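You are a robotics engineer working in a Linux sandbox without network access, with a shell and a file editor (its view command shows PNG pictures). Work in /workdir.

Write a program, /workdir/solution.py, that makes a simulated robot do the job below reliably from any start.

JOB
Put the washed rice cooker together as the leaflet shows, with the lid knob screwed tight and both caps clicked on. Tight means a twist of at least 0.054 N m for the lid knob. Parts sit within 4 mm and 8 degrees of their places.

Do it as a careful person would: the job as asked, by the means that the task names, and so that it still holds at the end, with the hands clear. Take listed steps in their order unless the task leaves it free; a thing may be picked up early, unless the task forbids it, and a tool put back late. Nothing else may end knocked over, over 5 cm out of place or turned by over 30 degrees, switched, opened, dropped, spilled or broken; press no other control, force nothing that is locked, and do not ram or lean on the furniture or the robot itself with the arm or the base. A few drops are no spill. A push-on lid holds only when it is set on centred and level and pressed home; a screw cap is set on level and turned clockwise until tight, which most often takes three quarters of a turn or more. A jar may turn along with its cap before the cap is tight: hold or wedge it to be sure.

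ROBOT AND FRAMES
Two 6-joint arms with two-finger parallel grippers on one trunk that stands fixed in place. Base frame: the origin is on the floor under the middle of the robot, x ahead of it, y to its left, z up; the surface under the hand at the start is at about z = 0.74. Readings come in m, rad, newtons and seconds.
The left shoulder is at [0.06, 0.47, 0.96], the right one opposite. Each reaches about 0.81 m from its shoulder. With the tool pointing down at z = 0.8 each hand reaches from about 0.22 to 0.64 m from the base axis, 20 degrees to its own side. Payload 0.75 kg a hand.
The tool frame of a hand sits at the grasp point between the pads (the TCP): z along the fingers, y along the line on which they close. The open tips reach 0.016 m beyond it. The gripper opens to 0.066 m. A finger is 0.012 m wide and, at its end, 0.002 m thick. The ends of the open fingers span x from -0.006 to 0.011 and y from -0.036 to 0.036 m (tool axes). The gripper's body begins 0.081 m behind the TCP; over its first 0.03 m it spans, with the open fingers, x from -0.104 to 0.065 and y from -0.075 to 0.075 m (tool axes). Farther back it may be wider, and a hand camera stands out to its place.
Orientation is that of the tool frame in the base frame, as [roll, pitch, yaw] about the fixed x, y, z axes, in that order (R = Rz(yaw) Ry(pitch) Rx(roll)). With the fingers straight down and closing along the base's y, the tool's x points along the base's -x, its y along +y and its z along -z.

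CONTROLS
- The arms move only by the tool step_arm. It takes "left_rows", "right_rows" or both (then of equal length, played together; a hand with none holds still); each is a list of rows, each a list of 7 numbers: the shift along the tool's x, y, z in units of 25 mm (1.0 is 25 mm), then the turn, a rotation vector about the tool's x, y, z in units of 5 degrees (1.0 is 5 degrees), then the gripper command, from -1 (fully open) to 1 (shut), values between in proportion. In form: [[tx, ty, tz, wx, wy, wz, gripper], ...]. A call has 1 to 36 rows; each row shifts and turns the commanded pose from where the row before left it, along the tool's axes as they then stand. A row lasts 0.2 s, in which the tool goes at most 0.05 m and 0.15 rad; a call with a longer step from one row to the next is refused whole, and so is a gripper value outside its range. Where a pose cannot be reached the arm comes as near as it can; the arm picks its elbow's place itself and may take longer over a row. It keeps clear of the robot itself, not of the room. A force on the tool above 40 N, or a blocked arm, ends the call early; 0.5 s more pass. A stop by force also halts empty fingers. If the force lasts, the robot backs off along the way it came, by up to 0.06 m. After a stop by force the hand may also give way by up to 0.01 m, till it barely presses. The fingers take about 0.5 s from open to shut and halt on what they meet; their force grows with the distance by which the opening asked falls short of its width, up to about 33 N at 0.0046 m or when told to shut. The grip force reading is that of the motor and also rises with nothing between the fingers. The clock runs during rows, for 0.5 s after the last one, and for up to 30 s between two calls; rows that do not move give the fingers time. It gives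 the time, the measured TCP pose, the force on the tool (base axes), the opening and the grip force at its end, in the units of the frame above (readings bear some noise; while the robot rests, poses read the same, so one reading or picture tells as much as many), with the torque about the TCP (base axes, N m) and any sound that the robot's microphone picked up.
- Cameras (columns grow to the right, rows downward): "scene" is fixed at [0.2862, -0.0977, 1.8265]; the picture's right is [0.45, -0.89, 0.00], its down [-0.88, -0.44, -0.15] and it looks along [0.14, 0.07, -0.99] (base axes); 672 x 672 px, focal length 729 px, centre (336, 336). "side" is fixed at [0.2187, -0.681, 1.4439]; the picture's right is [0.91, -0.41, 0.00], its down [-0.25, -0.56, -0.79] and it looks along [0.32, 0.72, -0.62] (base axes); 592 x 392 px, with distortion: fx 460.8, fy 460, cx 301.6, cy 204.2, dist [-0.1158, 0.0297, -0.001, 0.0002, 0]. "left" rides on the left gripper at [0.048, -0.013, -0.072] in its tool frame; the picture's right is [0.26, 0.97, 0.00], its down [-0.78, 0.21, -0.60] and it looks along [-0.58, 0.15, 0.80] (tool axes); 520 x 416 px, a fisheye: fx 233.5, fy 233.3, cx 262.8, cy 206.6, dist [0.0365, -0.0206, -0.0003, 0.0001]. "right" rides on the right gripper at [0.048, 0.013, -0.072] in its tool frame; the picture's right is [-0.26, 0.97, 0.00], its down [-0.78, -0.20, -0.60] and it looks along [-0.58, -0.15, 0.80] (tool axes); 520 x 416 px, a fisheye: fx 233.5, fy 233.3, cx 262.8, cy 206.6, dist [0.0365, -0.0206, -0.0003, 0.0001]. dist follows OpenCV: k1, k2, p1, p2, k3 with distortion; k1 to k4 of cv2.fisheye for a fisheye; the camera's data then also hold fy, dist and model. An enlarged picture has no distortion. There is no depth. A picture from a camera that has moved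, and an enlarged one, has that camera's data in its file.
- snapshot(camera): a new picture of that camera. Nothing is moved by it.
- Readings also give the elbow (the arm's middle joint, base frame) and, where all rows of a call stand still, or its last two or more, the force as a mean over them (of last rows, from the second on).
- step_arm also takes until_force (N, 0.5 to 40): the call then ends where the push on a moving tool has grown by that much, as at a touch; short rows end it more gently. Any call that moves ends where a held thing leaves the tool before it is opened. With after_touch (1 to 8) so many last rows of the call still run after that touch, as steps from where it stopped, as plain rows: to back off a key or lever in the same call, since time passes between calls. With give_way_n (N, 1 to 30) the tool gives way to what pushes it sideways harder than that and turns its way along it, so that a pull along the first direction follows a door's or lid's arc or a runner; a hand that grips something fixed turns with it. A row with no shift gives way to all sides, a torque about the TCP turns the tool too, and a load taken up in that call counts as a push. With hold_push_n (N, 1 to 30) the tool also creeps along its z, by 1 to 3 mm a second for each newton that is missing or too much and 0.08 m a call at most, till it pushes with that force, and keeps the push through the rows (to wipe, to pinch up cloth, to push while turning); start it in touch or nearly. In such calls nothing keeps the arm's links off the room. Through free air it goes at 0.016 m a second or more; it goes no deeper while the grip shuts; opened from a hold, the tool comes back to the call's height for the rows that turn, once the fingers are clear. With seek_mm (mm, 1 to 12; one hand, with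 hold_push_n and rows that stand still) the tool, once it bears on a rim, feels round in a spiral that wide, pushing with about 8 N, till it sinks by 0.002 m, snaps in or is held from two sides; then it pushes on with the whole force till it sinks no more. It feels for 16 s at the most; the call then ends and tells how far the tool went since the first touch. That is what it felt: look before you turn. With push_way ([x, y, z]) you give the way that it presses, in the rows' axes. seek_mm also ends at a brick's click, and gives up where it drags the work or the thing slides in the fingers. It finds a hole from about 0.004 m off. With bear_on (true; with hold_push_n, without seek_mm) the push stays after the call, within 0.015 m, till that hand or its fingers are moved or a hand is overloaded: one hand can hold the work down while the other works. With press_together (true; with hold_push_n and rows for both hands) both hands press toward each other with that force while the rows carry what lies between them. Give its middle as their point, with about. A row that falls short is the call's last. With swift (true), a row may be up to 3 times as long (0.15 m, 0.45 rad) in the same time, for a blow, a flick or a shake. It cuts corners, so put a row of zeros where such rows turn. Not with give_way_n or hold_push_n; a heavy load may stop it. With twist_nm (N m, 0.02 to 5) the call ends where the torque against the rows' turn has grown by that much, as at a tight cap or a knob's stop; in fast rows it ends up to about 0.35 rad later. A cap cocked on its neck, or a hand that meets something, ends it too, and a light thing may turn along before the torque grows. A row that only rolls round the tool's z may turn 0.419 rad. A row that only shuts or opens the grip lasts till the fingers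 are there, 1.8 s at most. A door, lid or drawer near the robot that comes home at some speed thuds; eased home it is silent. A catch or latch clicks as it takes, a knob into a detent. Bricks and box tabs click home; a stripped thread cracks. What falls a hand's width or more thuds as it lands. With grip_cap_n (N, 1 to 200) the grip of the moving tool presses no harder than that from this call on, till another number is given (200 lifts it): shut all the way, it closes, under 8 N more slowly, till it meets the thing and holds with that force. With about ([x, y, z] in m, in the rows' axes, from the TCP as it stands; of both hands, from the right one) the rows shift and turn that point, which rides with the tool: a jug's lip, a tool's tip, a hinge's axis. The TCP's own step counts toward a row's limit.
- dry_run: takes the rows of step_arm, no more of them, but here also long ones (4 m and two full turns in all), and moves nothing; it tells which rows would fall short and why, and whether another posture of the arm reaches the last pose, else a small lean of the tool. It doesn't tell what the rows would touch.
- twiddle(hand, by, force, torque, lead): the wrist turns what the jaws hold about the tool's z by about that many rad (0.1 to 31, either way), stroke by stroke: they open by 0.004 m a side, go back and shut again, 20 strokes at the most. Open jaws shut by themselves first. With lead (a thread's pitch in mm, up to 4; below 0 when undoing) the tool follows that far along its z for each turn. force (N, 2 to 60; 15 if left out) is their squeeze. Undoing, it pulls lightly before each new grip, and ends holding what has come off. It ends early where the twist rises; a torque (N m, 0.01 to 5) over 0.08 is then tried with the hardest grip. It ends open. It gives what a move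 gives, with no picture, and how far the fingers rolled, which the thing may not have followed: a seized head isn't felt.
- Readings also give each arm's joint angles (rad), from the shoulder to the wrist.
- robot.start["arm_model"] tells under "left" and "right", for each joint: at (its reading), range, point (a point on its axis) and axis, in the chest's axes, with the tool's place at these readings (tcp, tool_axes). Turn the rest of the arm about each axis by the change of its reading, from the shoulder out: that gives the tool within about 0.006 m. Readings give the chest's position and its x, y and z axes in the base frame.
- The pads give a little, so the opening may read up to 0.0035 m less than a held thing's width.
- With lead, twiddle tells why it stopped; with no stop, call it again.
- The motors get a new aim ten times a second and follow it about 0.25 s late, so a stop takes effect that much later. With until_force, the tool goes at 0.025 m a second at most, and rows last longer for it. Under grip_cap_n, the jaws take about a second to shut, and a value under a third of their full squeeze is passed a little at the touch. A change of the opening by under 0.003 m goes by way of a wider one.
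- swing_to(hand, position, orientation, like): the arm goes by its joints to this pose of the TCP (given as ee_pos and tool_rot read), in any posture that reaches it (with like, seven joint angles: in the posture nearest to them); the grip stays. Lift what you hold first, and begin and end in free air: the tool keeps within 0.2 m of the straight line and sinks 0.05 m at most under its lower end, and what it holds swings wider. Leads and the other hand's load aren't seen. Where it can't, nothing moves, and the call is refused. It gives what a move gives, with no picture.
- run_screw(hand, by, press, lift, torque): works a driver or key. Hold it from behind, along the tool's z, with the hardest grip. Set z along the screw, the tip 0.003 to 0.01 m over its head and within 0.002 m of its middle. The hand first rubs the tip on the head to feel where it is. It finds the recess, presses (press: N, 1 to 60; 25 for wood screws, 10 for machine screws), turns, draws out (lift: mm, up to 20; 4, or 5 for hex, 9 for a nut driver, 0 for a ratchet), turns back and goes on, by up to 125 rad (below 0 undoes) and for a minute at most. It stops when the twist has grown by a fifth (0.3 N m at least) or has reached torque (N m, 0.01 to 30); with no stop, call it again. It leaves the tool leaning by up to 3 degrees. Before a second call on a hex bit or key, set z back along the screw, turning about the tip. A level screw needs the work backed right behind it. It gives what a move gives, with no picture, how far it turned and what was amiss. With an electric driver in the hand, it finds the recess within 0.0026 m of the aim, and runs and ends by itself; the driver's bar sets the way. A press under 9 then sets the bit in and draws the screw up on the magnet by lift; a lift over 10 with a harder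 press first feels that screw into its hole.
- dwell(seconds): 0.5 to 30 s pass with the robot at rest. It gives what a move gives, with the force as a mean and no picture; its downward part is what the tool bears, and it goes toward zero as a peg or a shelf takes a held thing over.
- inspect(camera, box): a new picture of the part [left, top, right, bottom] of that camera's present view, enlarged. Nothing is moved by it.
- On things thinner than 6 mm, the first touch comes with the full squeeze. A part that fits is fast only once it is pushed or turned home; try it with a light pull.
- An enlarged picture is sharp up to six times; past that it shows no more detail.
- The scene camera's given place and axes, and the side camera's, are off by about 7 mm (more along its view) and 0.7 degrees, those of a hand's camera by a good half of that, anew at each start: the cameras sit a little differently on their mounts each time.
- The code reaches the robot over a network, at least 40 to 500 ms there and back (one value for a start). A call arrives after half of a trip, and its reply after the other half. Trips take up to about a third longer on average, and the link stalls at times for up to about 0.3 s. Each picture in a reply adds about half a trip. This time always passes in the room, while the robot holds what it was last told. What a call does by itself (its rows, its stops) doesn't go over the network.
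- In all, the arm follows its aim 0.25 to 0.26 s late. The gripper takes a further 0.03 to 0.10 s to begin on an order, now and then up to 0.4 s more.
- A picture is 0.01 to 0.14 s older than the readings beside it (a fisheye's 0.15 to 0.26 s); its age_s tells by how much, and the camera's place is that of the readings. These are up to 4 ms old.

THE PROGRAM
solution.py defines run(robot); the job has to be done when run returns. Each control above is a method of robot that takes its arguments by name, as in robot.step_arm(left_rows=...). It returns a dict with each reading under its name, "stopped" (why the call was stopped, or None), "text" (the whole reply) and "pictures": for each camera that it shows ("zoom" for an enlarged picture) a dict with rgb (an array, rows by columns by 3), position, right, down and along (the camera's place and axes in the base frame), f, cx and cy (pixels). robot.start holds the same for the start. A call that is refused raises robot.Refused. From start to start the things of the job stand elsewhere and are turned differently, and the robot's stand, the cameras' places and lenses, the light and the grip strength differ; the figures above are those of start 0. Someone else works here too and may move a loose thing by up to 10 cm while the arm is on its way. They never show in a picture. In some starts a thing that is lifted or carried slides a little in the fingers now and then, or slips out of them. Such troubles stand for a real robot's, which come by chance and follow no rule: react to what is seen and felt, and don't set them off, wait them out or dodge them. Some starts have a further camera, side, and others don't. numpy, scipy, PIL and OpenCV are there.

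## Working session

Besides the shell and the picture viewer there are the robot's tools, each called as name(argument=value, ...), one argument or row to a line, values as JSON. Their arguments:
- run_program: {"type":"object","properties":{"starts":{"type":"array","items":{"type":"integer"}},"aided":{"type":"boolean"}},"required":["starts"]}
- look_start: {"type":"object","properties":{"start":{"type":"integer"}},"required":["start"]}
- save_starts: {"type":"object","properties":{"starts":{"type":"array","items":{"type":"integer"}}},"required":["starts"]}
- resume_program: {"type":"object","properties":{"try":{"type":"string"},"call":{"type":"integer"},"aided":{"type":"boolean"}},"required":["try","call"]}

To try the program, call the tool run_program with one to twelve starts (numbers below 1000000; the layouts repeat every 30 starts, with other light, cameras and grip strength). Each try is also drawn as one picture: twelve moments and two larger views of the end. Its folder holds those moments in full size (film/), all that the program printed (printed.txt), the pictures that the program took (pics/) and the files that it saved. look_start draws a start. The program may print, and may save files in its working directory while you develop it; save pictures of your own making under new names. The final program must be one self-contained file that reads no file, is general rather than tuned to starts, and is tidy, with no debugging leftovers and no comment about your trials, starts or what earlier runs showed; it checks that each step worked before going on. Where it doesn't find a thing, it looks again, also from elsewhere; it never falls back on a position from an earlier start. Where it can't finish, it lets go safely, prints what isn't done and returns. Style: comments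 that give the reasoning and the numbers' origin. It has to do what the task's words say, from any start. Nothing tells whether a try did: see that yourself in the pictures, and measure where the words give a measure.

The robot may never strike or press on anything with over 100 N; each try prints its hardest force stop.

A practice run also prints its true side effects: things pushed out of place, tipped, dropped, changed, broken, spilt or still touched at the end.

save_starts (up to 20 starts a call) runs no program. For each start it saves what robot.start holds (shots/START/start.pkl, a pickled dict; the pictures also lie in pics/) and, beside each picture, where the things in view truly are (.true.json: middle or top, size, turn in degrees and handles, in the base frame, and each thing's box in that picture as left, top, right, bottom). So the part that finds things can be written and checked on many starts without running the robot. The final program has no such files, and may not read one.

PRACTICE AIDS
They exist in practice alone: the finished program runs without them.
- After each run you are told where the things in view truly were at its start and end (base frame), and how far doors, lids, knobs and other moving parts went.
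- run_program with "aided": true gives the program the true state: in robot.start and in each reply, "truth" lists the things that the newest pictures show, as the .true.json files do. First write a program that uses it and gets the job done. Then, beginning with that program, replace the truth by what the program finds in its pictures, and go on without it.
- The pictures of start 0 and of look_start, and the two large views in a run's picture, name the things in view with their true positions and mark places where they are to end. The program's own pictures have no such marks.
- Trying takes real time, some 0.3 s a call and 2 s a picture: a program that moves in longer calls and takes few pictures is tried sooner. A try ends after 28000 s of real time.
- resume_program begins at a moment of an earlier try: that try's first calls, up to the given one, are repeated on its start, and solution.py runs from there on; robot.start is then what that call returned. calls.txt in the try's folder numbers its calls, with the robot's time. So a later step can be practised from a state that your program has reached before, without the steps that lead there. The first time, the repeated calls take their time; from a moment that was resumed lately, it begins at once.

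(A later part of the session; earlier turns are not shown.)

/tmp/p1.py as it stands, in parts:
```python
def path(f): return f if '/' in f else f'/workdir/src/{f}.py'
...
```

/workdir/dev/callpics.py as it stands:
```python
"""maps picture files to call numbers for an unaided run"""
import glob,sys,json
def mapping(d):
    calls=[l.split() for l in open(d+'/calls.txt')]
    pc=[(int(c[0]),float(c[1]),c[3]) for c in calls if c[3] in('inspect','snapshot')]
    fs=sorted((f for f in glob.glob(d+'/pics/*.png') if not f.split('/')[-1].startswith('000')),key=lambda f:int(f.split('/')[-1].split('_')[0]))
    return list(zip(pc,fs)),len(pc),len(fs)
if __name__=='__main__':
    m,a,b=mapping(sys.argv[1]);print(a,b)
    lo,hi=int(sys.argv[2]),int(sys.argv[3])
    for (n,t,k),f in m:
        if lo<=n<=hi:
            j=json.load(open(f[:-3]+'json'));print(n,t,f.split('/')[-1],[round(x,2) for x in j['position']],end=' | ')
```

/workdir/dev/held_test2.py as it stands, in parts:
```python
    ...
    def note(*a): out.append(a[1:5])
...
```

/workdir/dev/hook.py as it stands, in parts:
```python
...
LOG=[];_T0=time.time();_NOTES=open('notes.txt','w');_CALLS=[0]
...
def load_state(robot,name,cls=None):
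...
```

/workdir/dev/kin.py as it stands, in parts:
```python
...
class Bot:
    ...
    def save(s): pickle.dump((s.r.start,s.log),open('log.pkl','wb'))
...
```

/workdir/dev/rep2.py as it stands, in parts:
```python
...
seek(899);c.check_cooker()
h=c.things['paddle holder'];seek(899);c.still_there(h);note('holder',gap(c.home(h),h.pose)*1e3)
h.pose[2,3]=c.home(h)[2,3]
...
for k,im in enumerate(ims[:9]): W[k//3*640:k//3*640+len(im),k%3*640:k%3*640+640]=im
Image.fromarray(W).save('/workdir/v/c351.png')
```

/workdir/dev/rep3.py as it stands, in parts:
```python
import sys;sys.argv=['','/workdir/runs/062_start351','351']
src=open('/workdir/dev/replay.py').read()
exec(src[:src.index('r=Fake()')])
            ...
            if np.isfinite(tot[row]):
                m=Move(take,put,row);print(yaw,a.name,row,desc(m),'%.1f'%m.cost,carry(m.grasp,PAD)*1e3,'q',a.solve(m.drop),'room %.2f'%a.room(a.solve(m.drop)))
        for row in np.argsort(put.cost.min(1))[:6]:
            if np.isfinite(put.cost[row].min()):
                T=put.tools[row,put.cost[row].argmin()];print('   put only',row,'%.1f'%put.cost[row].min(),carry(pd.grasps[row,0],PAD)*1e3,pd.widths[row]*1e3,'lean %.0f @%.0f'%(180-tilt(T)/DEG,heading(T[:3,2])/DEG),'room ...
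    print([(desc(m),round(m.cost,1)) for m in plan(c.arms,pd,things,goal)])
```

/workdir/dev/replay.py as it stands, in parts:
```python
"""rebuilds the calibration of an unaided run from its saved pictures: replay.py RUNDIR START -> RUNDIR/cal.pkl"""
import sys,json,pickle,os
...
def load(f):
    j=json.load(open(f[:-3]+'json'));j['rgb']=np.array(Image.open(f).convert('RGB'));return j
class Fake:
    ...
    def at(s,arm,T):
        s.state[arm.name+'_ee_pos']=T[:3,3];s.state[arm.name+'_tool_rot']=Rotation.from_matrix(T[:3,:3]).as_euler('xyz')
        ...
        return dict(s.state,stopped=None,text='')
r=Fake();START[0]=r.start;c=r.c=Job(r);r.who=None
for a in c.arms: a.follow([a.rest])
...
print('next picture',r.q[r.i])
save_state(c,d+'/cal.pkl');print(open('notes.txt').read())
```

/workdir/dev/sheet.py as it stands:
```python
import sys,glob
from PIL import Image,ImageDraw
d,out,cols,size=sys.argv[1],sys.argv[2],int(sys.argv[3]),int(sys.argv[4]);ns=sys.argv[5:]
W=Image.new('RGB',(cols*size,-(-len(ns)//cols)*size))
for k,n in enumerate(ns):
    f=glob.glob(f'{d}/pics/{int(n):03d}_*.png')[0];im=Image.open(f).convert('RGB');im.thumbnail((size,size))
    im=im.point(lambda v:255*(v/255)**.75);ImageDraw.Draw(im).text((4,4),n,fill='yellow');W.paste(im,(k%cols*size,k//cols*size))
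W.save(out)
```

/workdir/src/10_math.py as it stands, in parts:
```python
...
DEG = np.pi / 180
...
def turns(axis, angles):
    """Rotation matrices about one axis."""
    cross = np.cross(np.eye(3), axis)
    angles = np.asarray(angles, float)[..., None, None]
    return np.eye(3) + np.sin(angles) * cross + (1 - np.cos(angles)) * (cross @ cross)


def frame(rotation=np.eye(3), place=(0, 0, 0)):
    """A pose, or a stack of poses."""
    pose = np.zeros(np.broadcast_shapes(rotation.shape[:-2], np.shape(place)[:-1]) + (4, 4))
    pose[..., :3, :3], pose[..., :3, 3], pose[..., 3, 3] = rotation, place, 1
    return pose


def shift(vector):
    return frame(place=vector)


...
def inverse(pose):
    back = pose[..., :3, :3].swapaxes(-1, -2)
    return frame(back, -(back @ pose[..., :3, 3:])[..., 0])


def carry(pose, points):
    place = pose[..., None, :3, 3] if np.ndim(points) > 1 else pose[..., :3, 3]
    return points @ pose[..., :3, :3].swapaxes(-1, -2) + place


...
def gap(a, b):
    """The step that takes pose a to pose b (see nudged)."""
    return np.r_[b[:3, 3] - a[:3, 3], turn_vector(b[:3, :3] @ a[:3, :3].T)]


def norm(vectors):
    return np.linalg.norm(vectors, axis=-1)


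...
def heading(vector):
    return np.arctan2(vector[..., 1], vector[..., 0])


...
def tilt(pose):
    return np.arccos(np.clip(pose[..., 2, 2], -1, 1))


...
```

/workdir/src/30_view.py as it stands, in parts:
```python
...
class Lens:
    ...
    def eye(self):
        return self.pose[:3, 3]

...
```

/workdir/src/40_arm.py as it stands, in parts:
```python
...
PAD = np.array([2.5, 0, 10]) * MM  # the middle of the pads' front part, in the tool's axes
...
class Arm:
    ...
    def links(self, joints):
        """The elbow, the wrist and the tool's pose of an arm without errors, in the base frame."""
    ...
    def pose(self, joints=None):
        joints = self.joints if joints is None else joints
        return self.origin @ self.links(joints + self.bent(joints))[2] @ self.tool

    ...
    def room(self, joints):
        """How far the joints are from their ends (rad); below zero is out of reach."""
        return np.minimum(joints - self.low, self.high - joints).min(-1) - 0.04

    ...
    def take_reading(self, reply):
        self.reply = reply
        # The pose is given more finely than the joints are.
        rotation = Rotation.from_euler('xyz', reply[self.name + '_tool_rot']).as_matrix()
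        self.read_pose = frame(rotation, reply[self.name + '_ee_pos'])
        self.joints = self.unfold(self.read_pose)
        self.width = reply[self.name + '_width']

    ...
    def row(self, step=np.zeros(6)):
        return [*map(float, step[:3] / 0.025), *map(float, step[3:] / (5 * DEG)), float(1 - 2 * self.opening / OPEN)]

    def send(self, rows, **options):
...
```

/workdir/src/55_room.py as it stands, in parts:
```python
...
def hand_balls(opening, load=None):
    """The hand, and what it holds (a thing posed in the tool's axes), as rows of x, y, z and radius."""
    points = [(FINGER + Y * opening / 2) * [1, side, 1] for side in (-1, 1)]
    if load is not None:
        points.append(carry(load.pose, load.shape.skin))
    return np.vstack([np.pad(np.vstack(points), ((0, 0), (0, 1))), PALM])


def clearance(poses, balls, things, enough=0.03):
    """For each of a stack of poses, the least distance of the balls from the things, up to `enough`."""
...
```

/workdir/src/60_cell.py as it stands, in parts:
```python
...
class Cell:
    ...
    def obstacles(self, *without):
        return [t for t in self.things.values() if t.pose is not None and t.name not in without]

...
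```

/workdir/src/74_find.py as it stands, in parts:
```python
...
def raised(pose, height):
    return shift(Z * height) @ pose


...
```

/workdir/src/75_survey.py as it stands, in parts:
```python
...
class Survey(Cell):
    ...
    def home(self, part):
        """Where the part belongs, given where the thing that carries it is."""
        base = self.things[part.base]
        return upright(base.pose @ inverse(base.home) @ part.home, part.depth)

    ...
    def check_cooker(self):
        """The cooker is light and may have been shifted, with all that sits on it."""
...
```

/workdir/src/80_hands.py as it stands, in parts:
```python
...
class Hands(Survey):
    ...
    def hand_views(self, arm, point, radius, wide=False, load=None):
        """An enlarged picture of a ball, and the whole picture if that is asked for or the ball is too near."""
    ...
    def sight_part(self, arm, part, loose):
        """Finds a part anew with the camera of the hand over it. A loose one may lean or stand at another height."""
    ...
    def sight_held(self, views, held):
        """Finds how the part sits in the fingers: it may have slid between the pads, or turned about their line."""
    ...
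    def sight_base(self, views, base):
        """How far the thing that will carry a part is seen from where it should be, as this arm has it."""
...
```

```bash
cd /workdir; cat > dev/rep4.py <<'E'
import sys;sys.argv=['','/workdir/runs/062_start351','351']
src=open('/workdir/dev/replay.py').read()
exec(src[:src.index('r=Fake()')])
r=Fake();c=r.c=load_state(r,d+'/s8.pkl');r.who=None
def seek(n): r.i=[k for k,(_,f) in enumerate(r.q) if os.path.basename(f).startswith('%03d_'%n)][0]
arm=c.arms[1]
for n in (907,919,920,966,999,1012):
    seek(n);r.who=arm.name;arm.send([arm.row()]);T=arm.pose()
    print(n,carry(T,PAD)*1e3,'lean %.0f @%.0f'%(180-tilt(T)/DEG,heading(T[:3,2])/DEG),np.round(arm.joints,2).tolist(),'y',np.round(T[:3,1],2).tolist(),arm.room(arm.joints))
print(arm.low.tolist(),arm.high.tolist())
print(gap(np.eye(4),c.home(c.things['paddle']))*1e3)
E
python3 dev/rep4.py; cat runs/062_start351/pics/920_right.json; ls runs | grep -E '_start(21|321|8|308|338|19|319|349)$'
```

```text
907 [-158.5 -277.7  167.6] lean 74 @0 [0.97, 0.42, 2.08, -1.89, 1.04, -0.66] y [-0.0, -1.0, -0.01] 0.7616687961343386
919 [  2.7 -97.3 232.9] lean 73 @2 [0.91, 1.08, 0.53, -1.22, 0.94, -1.81] y [0.04, -1.0, 0.01] -0.023890070365518233
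920 [  2.7 -97.3 232.7] lean 73 @2 [0.91, 1.08, 0.53, -1.22, 0.94, -1.81] y [0.04, -1.0, 0.01] -0.023319135090861663
966 [  2.2 -97.6 233.1] lean 74 @2 [0.91, 1.09, 0.52, -1.24, 0.95, -1.78] y [0.03, -1.0, -0.01] -0.029949457981266768
999 [-155.4 -277.2  169.8] lean 75 @-1 [0.97, 0.43, 2.06, -1.87, 1.07, -0.67] y [-0.03, -1.0, -0.02] 0.7483237166717002
1012 [  1.8 -96.9 231.6] lean 74 @2 [0.91, 1.08, 0.54, -1.25, 0.94, -1.78] y [0.04, -1.0, 0.01] -0.010789645759140841
[-3.05433, -1.81514, 0.51, -3.05433, 0.12, -3.05433] [3.05433, 1.22173, 3.10669, 3.05433, 2.19911, 3.05433]
[ -11.7 -101.9   54.     0.     0.  -109.1]
{"position": [0.5611, -0.0139, 1.0477], "right": [-0.0702, -0.9788, -0.1924], "down": [-0.8017, 0.1701, -0.5731], "along": [0.5936, 0.1141, -0.7966], "f": 233.5, "cx": 262.8, "cy": 206.6, "fy": 233.3, "dist": [0.0365, -0.0206, -0.0003, 0.0001], "model": "fisheye", "age_s": 0.216}045_start308
045_start319
045_start321
046_start321
047_start321
048_start321
051_start338
057_start349
```

```bash
cd /workdir; cat > dev/rep5.py <<'E'
import sys;sys.argv=['','/workdir/runs/062_start351','351']
src=open('/workdir/dev/replay.py').read()
exec(src[:src.index('r=Fake()')])
r=Fake();c=r.c=load_state(r,d+'/cal.pkl');r.who=None
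def seek(n): r.i=[k for k,(_,f) in enumerate(r.q) if os.path.basename(f).startswith('%03d_'%n)][0]
for a in c.arms: r.at(a,a.links(a.rest)[2]);a.take_reading(r.state)
ck=c.things['cooker']
for n,k in ((770,7),(831,7),(858,7),(899,8),(990,8),(1121,8)):
  for yaw in (0,2,-5):
    ck.pose=frame(turns(Z,yaw*DEG));c.tried.clear()
    for p in c.parts: p.pose=None
    for p in c.parts[:k]: p.pose=c.home(p);c.tried[p.name]+=1
    seek(n);note('pic',n,'from',yaw)
    try: c.check_cooker()
    except Exception as e: note(e)
print(open('notes.txt').read())
E
python3 dev/rep5.py | paste - - | cut -c1-150; python3 dev/sheet.py runs/062_start351 v/d351.png 3 520 858 873 874 890 891 894 899 990 1121
```

```text
[0 3s] pic 770 from 0	[0 3s] cooker 0.63 [ 0.7 -0.3 -0.  -0.  -0.   0.5]
[0 3s] pic 770 from 2	[0 4s] cooker 0.62 [ 0.7 -0.3 -0.  -0.  -0.   0.6]
[0 4s] pic 770 from -5	[0 4s] cooker 0.37 [  0.7  -0.2   0.    0.    0.  -68.6]
[0 4s] pic 831 from 0	[0 4s] cooker 0.63 [ 0.6 -0.2 -0.  -0.  -0.  -0.8]
[0 4s] pic 831 from 2	[0 4s] cooker 0.62 [ 0.6 -0.2 -0.  -0.  -0.  -0.7]
[0 4s] pic 831 from -5	[0 5s] cooker 0.38 [  0.6  -0.2   0.    0.    0.  -69.9]
[0 5s] pic 858 from 0	[0 5s] cooker 0.64 [ 0.6 -0.3 -0.  -0.  -0.  -0.8]
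[0 5s] pic 858 from 2	[0 5s] cooker 0.63 [ 0.6 -0.2 -0.  -0.  -0.  -0.7]
[0 5s] pic 858 from -5	[0 6s] cooker 0.37 [  0.6  -0.2   0.    0.    0.  -69.3]
[0 6s] pic 899 from 0	[0 6s] cooker 0.39 [-3.5 -1.2  0.   0.   0.  -7.4]
[0 6s] pic 899 from 2	[0 6s] cooker 0.38 [-3.5 -1.2  0.   0.   0.  33.5]
[0 6s] pic 899 from -5	[0 6s] cooker 0.61 [ -3.4  -1.2  -0.   -0.   -0.  -78.8]
[0 6s] pic 990 from 0	[0 7s] cooker 0.39 [-3.5 -1.2  0.   0.   0.  -7.5]
[0 7s] pic 990 from 2	[0 7s] cooker 0.38 [-3.5 -1.1  0.   0.   0.  29.8]
[0 7s] pic 990 from -5	[0 7s] cooker 0.62 [ -3.4  -1.2  -0.    0.   -0.  -78.7]
[0 7s] pic 1121 from 0	[0 7s] cooker 0.39 [-3.4 -1.2  0.   0.   0.  -2.2]
[0 7s] pic 1121 from 2	[0 8s] cooker 0.38 [-3.4 -1.2  0.   0.   0.  34.1]
[0 8s] pic 1121 from -5	[0 8s] cooker 0.61 [ -3.4  -1.2  -0.   -0.   -0.  -78.6]
	
```

View /workdir/v/d351.png

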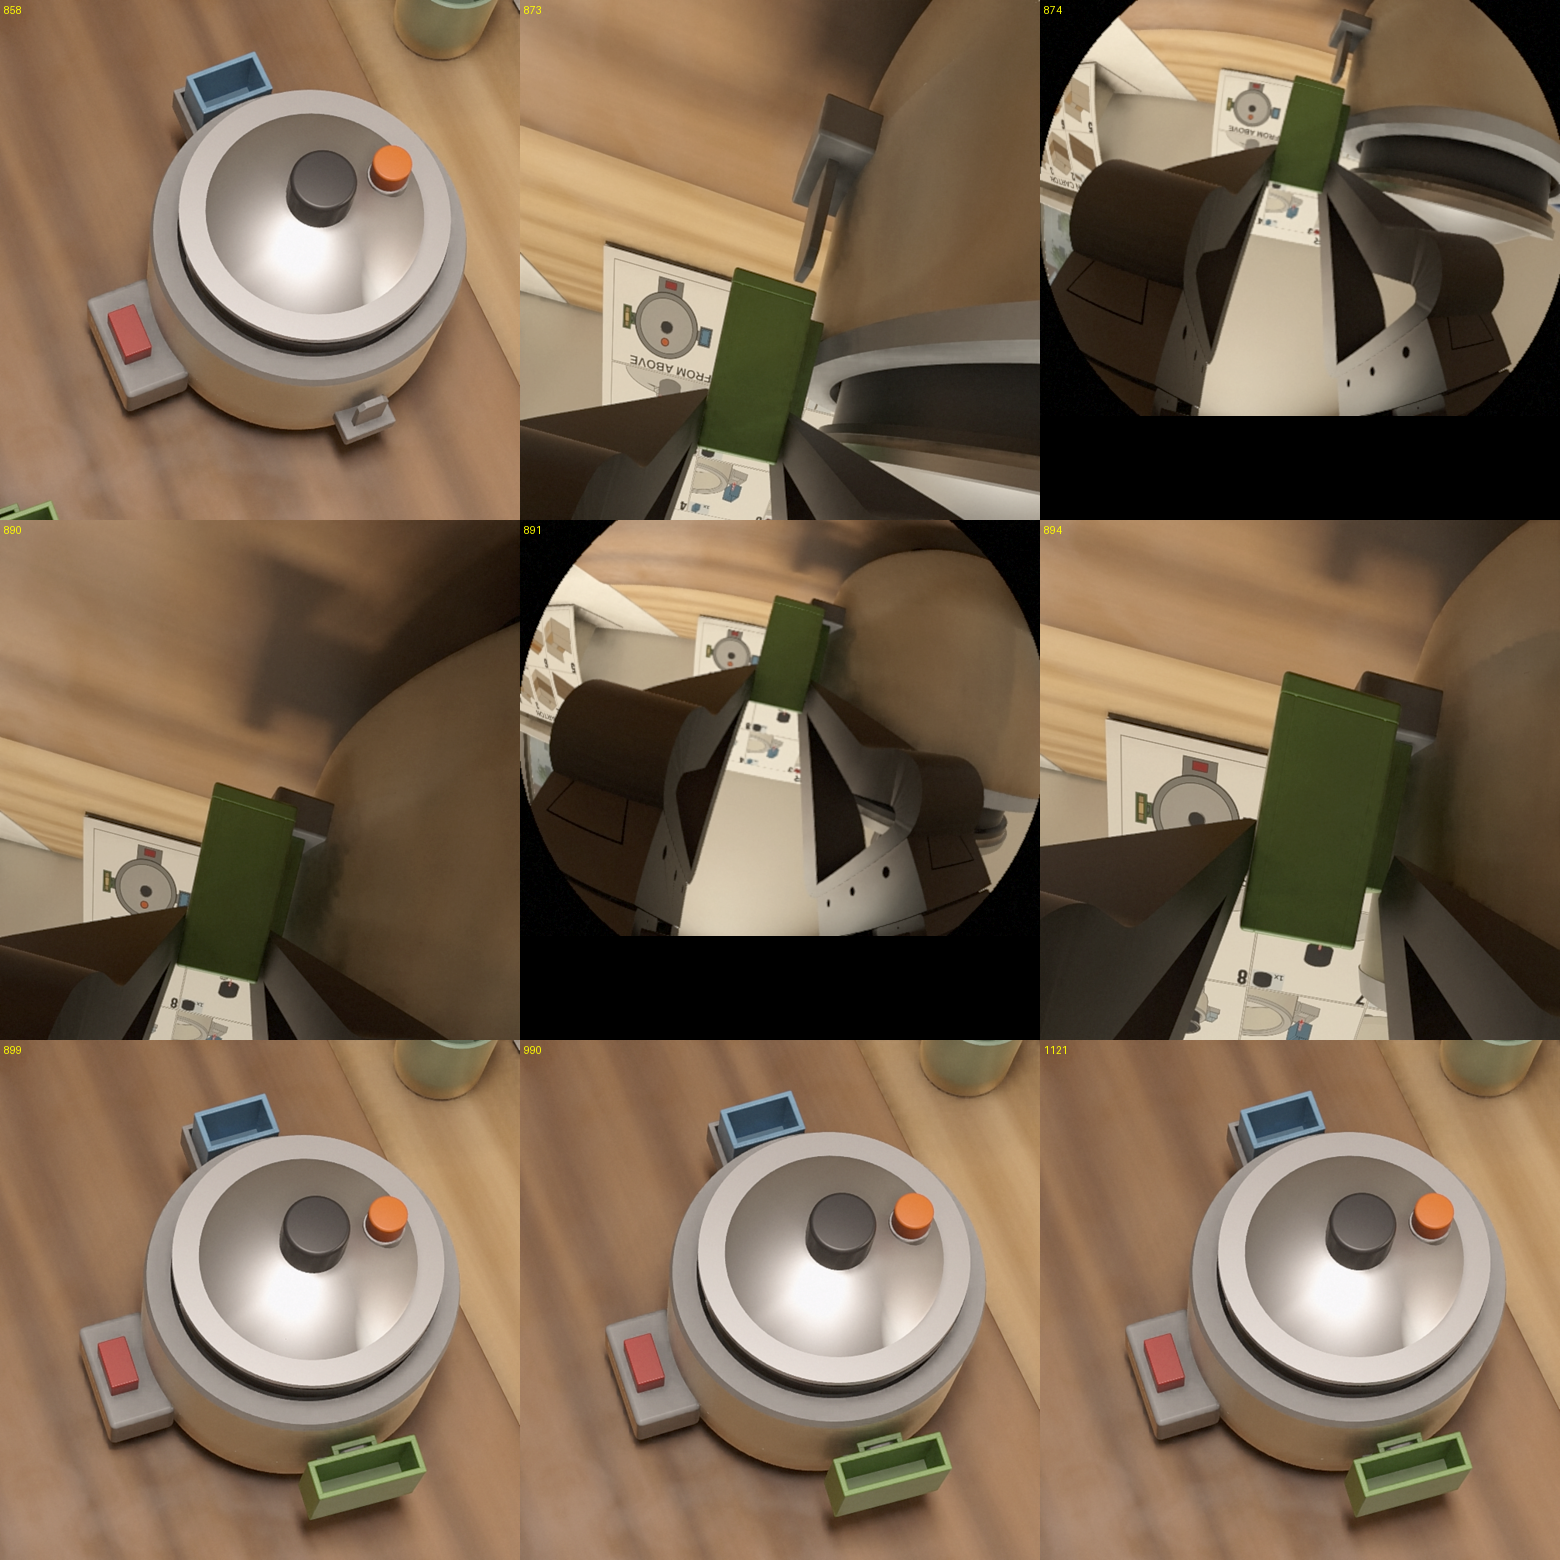

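```bash
cd /workdir; cat > dev/rep6.py <<'E'
import sys;sys.argv=['','/workdir/runs/062_start351','351']
src=open('/workdir/dev/replay.py').read()
exec(src[:src.index('r=Fake()')])
r=Fake();c=r.c=load_state(r,d+'/cal.pkl');r.who=None
def seek(n): r.i=[k for k,(_,f) in enumerate(r.q) if os.path.basename(f).startswith('%03d_'%n)][0]
for p in c.parts[:7]: p.pose=c.home(p);c.tried[p.name]+=1
arm=c.arms[0]
for n in (796,810,824,827,861,874,891,894):
    seek(n);r.who=arm.name;arm.send([arm.row()]);T=arm.pose()
    el,wr,_=arm.links(arm.joints)
    print(n,carry(T,PAD)*1e3,'lean %.0f @%.0f'%(180-tilt(T)/DEG,heading(T[:3,2])/DEG),np.round(arm.joints,2).tolist(),'y',np.round(T[:3,1],2).tolist(),'room %.2f'%arm.room(arm.joints),'elbow',carry(arm.origin,el)*1e3,'wrist',carry(arm.origin,wr)*1e3)
    print('    ',{t.name:round(clearance(T[None],hand_balls(.026),[t],.03)[0]*1e3,1) for t in c.obstacles()})
E
python3 dev/rep6.py; cat src/55_room.py; python3 dev/sheet.py runs/062_start351 v/e351.png 3 520 793 796 809 823 827 831 856 859 861
```

```text
796 [-192.3  -48.4   72. ] lean 59 @-105 [0.52, 0.78, 1.52, 1.33, 1.04, -2.19] y [0.97, -0.25, 0.0] room 0.41 elbow [-339.9  240.3  379.9] wrist [-146.3  130.1  179. ]
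     {'cooker': np.float64(21.5), 'board': np.float64(30.0), 'table': np.float64(30.0), 'switch cap': np.float64(29.6), 'drip cup': np.float64(30.0), 'inner pot': np.float64(30.0), 'steam basket': np.float64(30.0), 'lid': np.float64(29.2), 'lid knob': np.float64(30.0), 'vent cap': np.float64(30.0), 'trunk': np.float64(30.0)}
810 [-17.5 -99.3 127.9] lean 59 @0 [0.9, 1.1, 0.65, -1.0, 0.93, 1.31] y [-0.0, 1.0, 0.0] room 0.08 elbow [-375.9  135.   289.5] wrist [-191.4  -95.1  235. ]
     {'cooker': np.float64(17.0), 'board': np.float64(30.0), 'table': np.float64(30.0), 'switch cap': np.float64(30.0), 'drip cup': np.float64(30.0), 'inner pot': np.float64(17.2), 'steam basket': np.float64(17.0), 'lid': np.float64(14.7), 'lid knob': np.float64(30.0), 'vent cap': np.float64(30.0), 'trunk': np.float64(30.0)}
824 [ -18.1 -100.3   83.9] lean 59 @1 [0.9, 1.19, 0.62, -1.03, 0.91, 1.37] y [-0.0, 1.0, 0.02] room -0.01 elbow [-372.9  130.1  264.2] wrist [-191.3  -97.6  192.3]
     {'cooker': np.float64(0.3), 'board': np.float64(30.0), 'table': np.float64(30.0), 'switch cap': np.float64(30.0), 'drip cup': np.float64(30.0), 'inner pot': np.float64(9.6), 'steam basket': np.float64(9.5), 'lid': np.float64(8.1), 'lid knob': np.float64(30.0), 'vent cap': np.float64(30.0), 'trunk': np.float64(30.0)}
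827 [ -18.  -100.9  123.8] lean 58 @1 [0.9, 1.14, 0.58, -0.96, 0.96, 1.27] y [-0.01, 1.0, 0.01] room 0.03 elbow [-374.8  132.5  279. ] wrist [-189.6  -99.2  234.4]
     {'cooker': np.float64(14.4), 'board': np.float64(30.0), 'table': np.float64(30.0), 'switch cap': np.float64(30.0), 'drip cup': np.float64(30.0), 'inner pot': np.float64(18.6), 'steam basket': np.float64(17.6), 'lid': np.float64(15.6), 'lid knob': np.float64(30.0), 'vent cap': np.float64(30.0), 'trunk': np.float64(30.0)}
861 [-207.5  -72.1   76.3] lean 61 @-1 [1.18, 0.75, 1.59, -1.39, 0.97, 2.12] y [0.02, 1.0, 0.01] room 0.43 elbow [-465.9  135.4  387.6] wrist [-384.9  -65.   179.6]
     {'cooker': np.float64(30.0), 'board': np.float64(30.0), 'table': np.float64(30.0), 'switch cap': np.float64(30.0), 'drip cup': np.float64(30.0), 'inner pot': np.float64(30.0), 'steam basket': np.float64(30.0), 'lid': np.float64(30.0), 'lid knob': np.float64(30.0), 'vent cap': np.float64(30.0), 'trunk': np.float64(30.0)}
874 [-17.7 -99.3 128.4] lean 59 @0 [0.9, 1.1, 0.65, -1.01, 0.93, 1.32] y [-0.0, 1.0, 0.0] room 0.08 elbow [-376.3  134.9  290. ] wrist [-192.2  -95.4  234.5]
     {'cooker': np.float64(17.5), 'board': np.float64(30.0), 'table': np.float64(30.0), 'switch cap': np.float64(30.0), 'drip cup': np.float64(30.0), 'inner pot': np.float64(17.4), 'steam basket': np.float64(17.1), 'lid': np.float64(15.0), 'lid knob': np.float64(30.0), 'vent cap': np.float64(30.0), 'trunk': np.float64(30.0)}
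891 [ -21.6 -101.9   83.6] lean 60 @-1 [0.9, 1.15, 0.72, -1.11, 0.86, 1.46] y [0.02, 1.0, -0.0] room 0.04 elbow [-375.5  131.3  276.8] wrist [-197.9  -93.3  187.2]
     {'cooker': np.float64(2.3), 'board': np.float64(30.0), 'table': np.float64(30.0), 'switch cap': np.float64(30.0), 'drip cup': np.float64(30.0), 'inner pot': np.float64(11.9), 'steam basket': np.float64(11.9), 'lid': np.float64(10.6), 'lid knob': np.float64(30.0), 'vent cap': np.float64(30.0), 'trunk': np.float64(30.0)}
894 [-24.1 -95.8  84.9] lean 57 @0 [0.9, 1.13, 0.71, -1.03, 0.89, 1.37] y [0.01, 1.0, 0.03] room 0.05 elbow [-374.8  132.9  280.3] wrist [-195.   -92.4  197.1]
     {'cooker': np.float64(-1.3), 'board': np.float64(30.0), 'table': np.float64(30.0), 'switch cap': np.float64(30.0), 'drip cup': np.float64(30.0), 'inner pot': np.float64(9.2), 'steam basket': np.float64(8.7), 'lid': np.float64(7.7), 'lid knob': np.float64(30.0), 'vent cap': np.float64(30.0), 'trunk': np.float64(30.0)}


# ---------------------------------------------------------------- keeping clear

class Thing:
    """A shape at a pose in the world."""

    home, order = np.eye(4), 1

    def __init__(self, name, shape, pose=None):
        self.name, self.shape, self.pose = name, shape, pose
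        self.low, self.high = shape.skin.min(0), shape.skin.max(0)
        self.middle = (self.low + self.high) / 2
        self.radius = norm(shape.skin - self.middle).max()

    def at(self, pose):
        twin = copy.copy(self)
        twin.pose = pose
        return twin

    @property
    def centre(self):
        return carry(self.pose, self.middle)


def slab(name, *ends, pose=np.eye(4)):
    """A block that is only there to be kept clear of."""
    return Thing(name, Shape().block(cuboid(*ends), spacing=0), pose)


def finger_points():
    """Points on the finger on the +y side when shut, from its cross-sections (z; x from, to; y from, to)."""
    sections = np.array([(16, -2.4, 7.3, 0, 2), (0, -8, 11.5, 1.6, 9), (-20, -15, 19, 3.5, 19), (-38, -22, 31, 5.3, 29),
                         (-52, -29, 32, 6, 30), (-81, -20, 20, 7, 30)])
    points = []
    for z in (16, 13, 10, 6, 2, -2, -7, -12, -18, -24, -31, -38, -45, -52, -62, -72):
        x0, x1, y0, y1 = (np.interp(-z, -sections[:, 0], column) for column in sections.T[1:])
        points += [(x, y, z) for x in np.linspace(x0, x1, 3 if z > -10 else 4) for y in (y0, y1)]
        points += [(x, (y0 + y1) / 2, z) for x in (x0, x1) if z < -10]
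    return np.array(points) * MM


FINGER = finger_points()
# The rest of the hand as balls (x, y, z, radius): rails, motor, wrist, the bracket at the back, and the camera.
PALM = np.array([(x, y, -94, 18) for x in (-5, 5) for y in range(-60, 61, 20)] +
                [(-12, 0, -120, 38), (-8, 0, -160, 38), (0, 0, -200, 42)] +
                [(x, y, -122, 24) for x in (-55, -78, -100) for y in (-10, 10)] +
                [(x, y, z, 14) for x, z in ((50, -76), (52, -96), (32, -92)) for y in (-14, 0, 14)]) * MM


def hand_balls(opening, load=None):
    """The hand, and what it holds (a thing posed in the tool's axes), as rows of x, y, z and radius."""
    points = [(FINGER + Y * opening / 2) * [1, side, 1] for side in (-1, 1)]
    if load is not None:
        points.append(carry(load.pose, load.shape.skin))
    return np.vstack([np.pad(np.vstack(points), ((0, 0), (0, 1))), PALM])


def clearance(poses, balls, things, enough=0.03):
    """For each of a stack of poses, the least distance of the balls from the things, up to `enough`."""
    points = carry(poses, balls[:, :3])
    radii = np.broadcast_to(balls[:, 3], points.shape[:2])
    least = np.full(points.shape[:2], enough)
    extent = (norm(balls[:, :3]) + balls[:, 3]).max()
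    for thing in things:
        if (norm(poses[:, :3, 3] - thing.centre) < thing.radius + extent + enough).any():
            local = carry(inverse(thing.pose), points)
            near = np.maximum(thing.low - local, local - thing.high).max(-1) - radii < least
            if near.any():
                least[near] = np.minimum(least[near], thing.shape.distance(local[near]) - radii[near])
    return least.min(1)
```

View /workdir/v/e351.png

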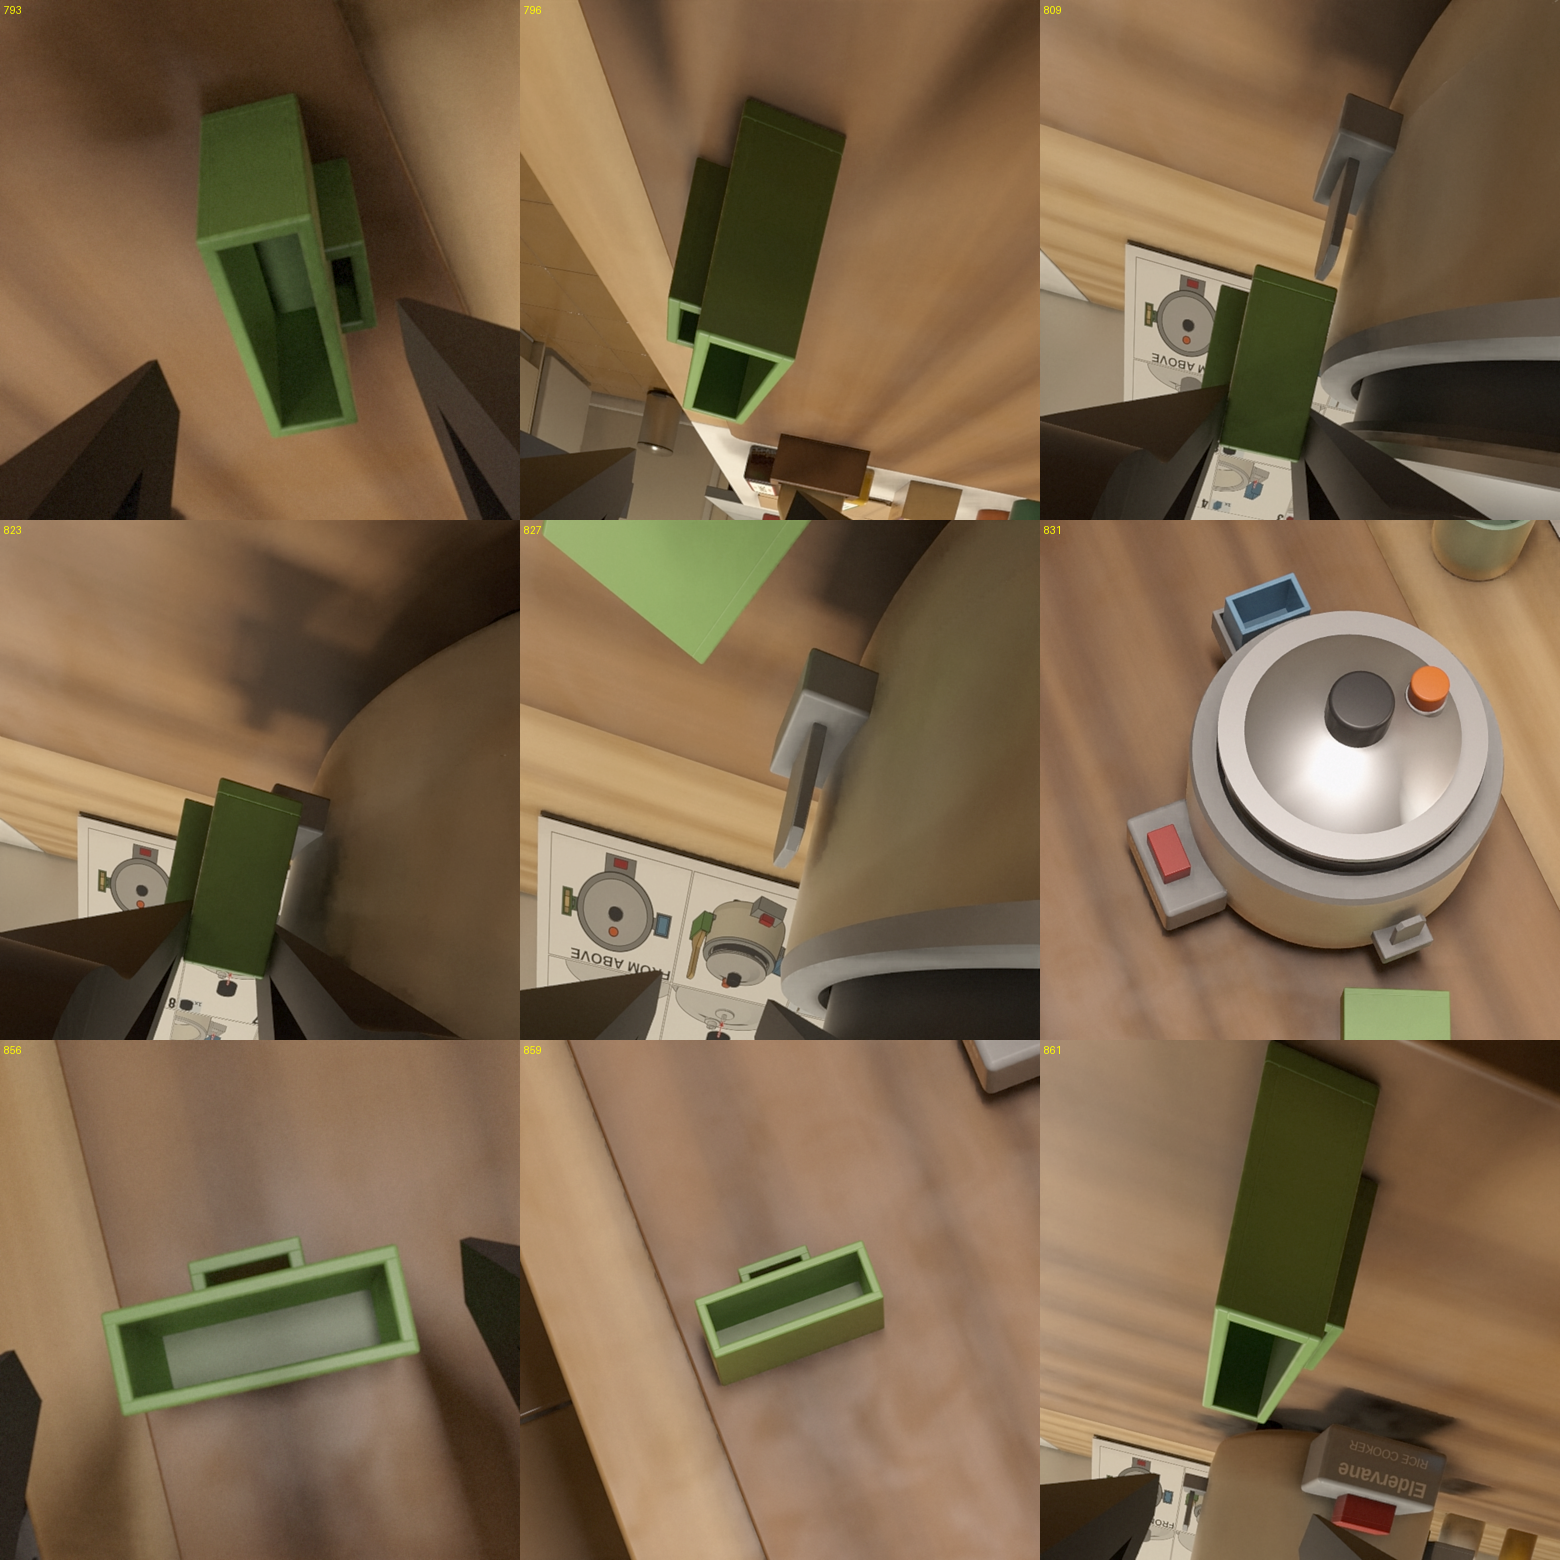

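```bash
cd /workdir; grep -H "===== paddle [LR]" runs/04[5-8]*/notes.txt runs/0[2-4]*_start{8,19,21}/notes.txt 2>/dev/null | cut -c1-160; python3 - <<'E'
import glob,json,pickle
for n in range(30):
    try:
        f=glob.glob(f'shots/{n}/pics/000_scene.true.json')[0]
    except IndexError: continue
    T={t['name']:t for t in (lambda j:j if isinstance(j,list) else j.get('things',j))(json.load(open(f)))}
    s=pickle.load(open(f'shots/{n}/start.pkl','rb'))
    c=T['rice cooker']['centre'];p=T.get('rice paddle',{}).get('centre')
    print(n,[round(x*1e3) for x in (c[0]+.015,c[1]-.011)],p and [round(x*1e3) for x in p[:2]],s['chest position'],end=' | ')
E
```

```text
runs/046_start318/notes.txt:[589 923s] ===== paddle Rw18:37@-90>37@88
runs/046_start321/notes.txt:[677 1166s] ===== paddle Rw9:82@0>82@-1
runs/048_start321/notes.txt:[24 38s] ===== paddle Rw46:14@-1>15@-30 Rw19:7@149>82@90 Rw9:82@0>82@-1
runs/048_start321/notes.txt:[50 66s] ===== paddle Rw20:0@-101>90@90 Rw9:82@0>82@-1
runs/048_start321/notes.txt:[149 167s] ===== paddle Rw9:82@1>82@-1
0 [516, 54] [356, -222] [0.0, -0.0, 0.9601] | 1 [566, 54] [406, -222] [-0.0, -0.0, 0.96] | 2 [566, 54] [406, -222] [-0.0001, -0.0, 0.9599] | 3 [516, 104] [356, -172] [0.0001, 0.0, 0.96] | 4 [516, 4] [356, -272] [0.0, 0.0001, 0.9599] | 5 [516, 4] [356, -272] [-0.0001, -0.0, 0.9599] | 6 [516, 104] [356, -172] [-0.0001, 0.0, 0.96] | 7 [566, 54] [406, -222] [-0.0, -0.0001, 0.9601] | 8 [616, 4] [456, -272] [0.0001, -0.0, 0.9599] | 9 [566, 54] [406, -222] [-0.0, -0.0, 0.9601] | 10 [516, 4] [356, -272] [0.0001, 0.0, 0.9601] | 11 [566, 54] [406, -222] [0.0002, -0.0, 0.9599] | 12 [516, 4] [356, -272] [0.0, -0.0001, 0.96] | 13 [566, 54] [406, -222] [0.0001, -0.0, 0.9599] | 14 [566, 54] [406, -222] [0.0, -0.0, 0.96] | 15 [566, 54] [406, -222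] [-0.0, 0.0001, 0.96] | 16 [566, 54] [406, -222] [-0.0001, -0.0001, 0.9599] | 17 [516, 4] [356, -272] [-0.0, -0.0001, 0.96] | 18 [516, 104] [356, -172] [-0.0, -0.0001, 0.9601] | 19 [616, 54] [456, -222] [-0.0004, 0.0, 0.9601] | 20 [566, 54] [406, -222] [-0.0003, 0.0, 0.9599] | 21 [616, 104] [456, -172] [0.0001, 0.0, 0.9602] | 22 [516, 4] [356, -272] [0.0001, 0.0001, 0.9599] | 23 [516, 54] [356, -222] [0.0, -0.0, 0.9599] | 24 [566, 54] [406, -222] [-0.0001, 0.0, 0.9599] | 25 [566, 54] [406, -222] [-0.0003, 0.0, 0.9598] | 26 [566, 54] [406, -222] [-0.0, 0.0002, 0.9599] | 27 [566, 54] [406, -222] [-0.0001, 0.0, 0.9601] | 28 [566, 54] [406, -222] [0.0001, -0.0001, 0.9601] | 29 [516, 4] [356, -272] [-0.0001, 0.0, 0.9601] | 
```

```bash
cd /workdir; cat > dev/rep7.py <<'E'
import sys;sys.argv=['','/workdir/runs/062_start351','351']
src=open('/workdir/dev/replay.py').read()
exec(src[:src.index('r=Fake()')])
r=Fake();c=r.c=load_state(r,d+'/s8.pkl');r.who=None
def seek(n): r.i=[k for k,(_,f) in enumerate(r.q) if os.path.basename(f).startswith('%03d_'%n)][0]
pd=c.things['paddle'];h=c.things['paddle holder'];arm=c.arms[1]
def goto(n,w):
    seek(n);r.who=arm.name;arm.opening=w;arm.send([arm.row()])
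for first,ns in ((907,(919,965)),(999,(1011,))):
    pd.pose=shift([-.156,-.274,.002])
    goto(first,.025);c.sight_part(arm,pd,loose=True)
    want=raised(arm.pose(),-.04);G=(pd.pose@pd.grasps).reshape(-1,4,4)
    k=np.argmin([norm(gap(want,g)*[10,10,10,1,1,1]) for g in G]);grasp=pd.grasps.reshape(-1,4,4)[k];note('grasp',carry(grasp,PAD)*1e3,gap(want,G[k])*1e3)
    held=pd.at(inverse(grasp))
    for n in ns:
        goto(n,.0075);note('---',n,'paddle at',gap(np.eye(4),arm.pose()@held.pose)*1e3)
        low=carry(arm.pose()@held.pose,held.middle*[1,1,.3]);views=c.hand_views(arm,low,pd.radius+.025,True,held)
        c.sight_held(views,held)
        try: c.sight_base(views,h)
        except Trouble as e: note(e)
print(open('notes.txt').read())
ims=[]
for e in LOG:
    if e['kind']=='view' and e['cam']!='scene':
        im=e['rgb'].copy()
        for k,mk in enumerate(e.get('marks',[])):
            for x,y in mk.round().astype(int): cv2.circle(im,(int(x),int(y)),1,[(0,255,255),(255,0,255)][k%2],-1)
        if im.shape[0]==im.shape[1]: ims.append(cv2.resize(im,(640,640*im.shape[0]//im.shape[1])))
W=np.zeros((1280,1920,3),np.uint8)
for k,im in enumerate(ims[:6]): W[k//3*640:k//3*640+len(im),k%3*640:k%3*640+640]=im
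Image.fromarray(W).save('/workdir/v/c351.png')
E
python3 dev/rep7.py
```

```text
[0 3s] look paddle 0.4 242 [-3.4 -0.1 -1.9 12.9 18.   5.9]
[0 3s] grasp [  0.   0. 125.] [ 1.4  2.  -2.5  1.8  1.6  8. ]
[0 3s] --- 919 paddle at [ -0.9 -98.1 107.9  -6.4  29.   40.8]
[0 7s] held 0.39 82 0.39 82 [ 0.   0.9  2.   2.5 22.  -8.4]
[0 7s] base paddle holder 0.0 0 [0. 0. 0. 0. 0. 0.]
[0 7s] --- 965 paddle at [  2.1 -97.7 107.7  -1.8  -5.5  32.3]
[0 8s] held 0.4 81 0.4 81 [ 1.4 -1.2  3.2  8.  29.8  7.7]
[0 8s] base paddle holder 0.0 0 [0. 0. 0. 0. 0. 0.]
[0 8s] look paddle 0.41 231 [-4.4 -0.5 -1.7 14.5 14.1 -5.7]
[0 8s] grasp [  0.   0. 125.] [-3.2  0.7 -4.4 -1.1 12.2 20.1]
[0 8s] --- 1011 paddle at [ -0.2 -97.6 106.5  -6.   16.4  37.3]
[0 8s] held 0.31 83 0.42 76 [-0.9 -0.3  9.1  5.  75.6  1. ]
[0 8s] base paddle holder 0.0 0 [0. 0. 0. 0. 0. 0.]
```

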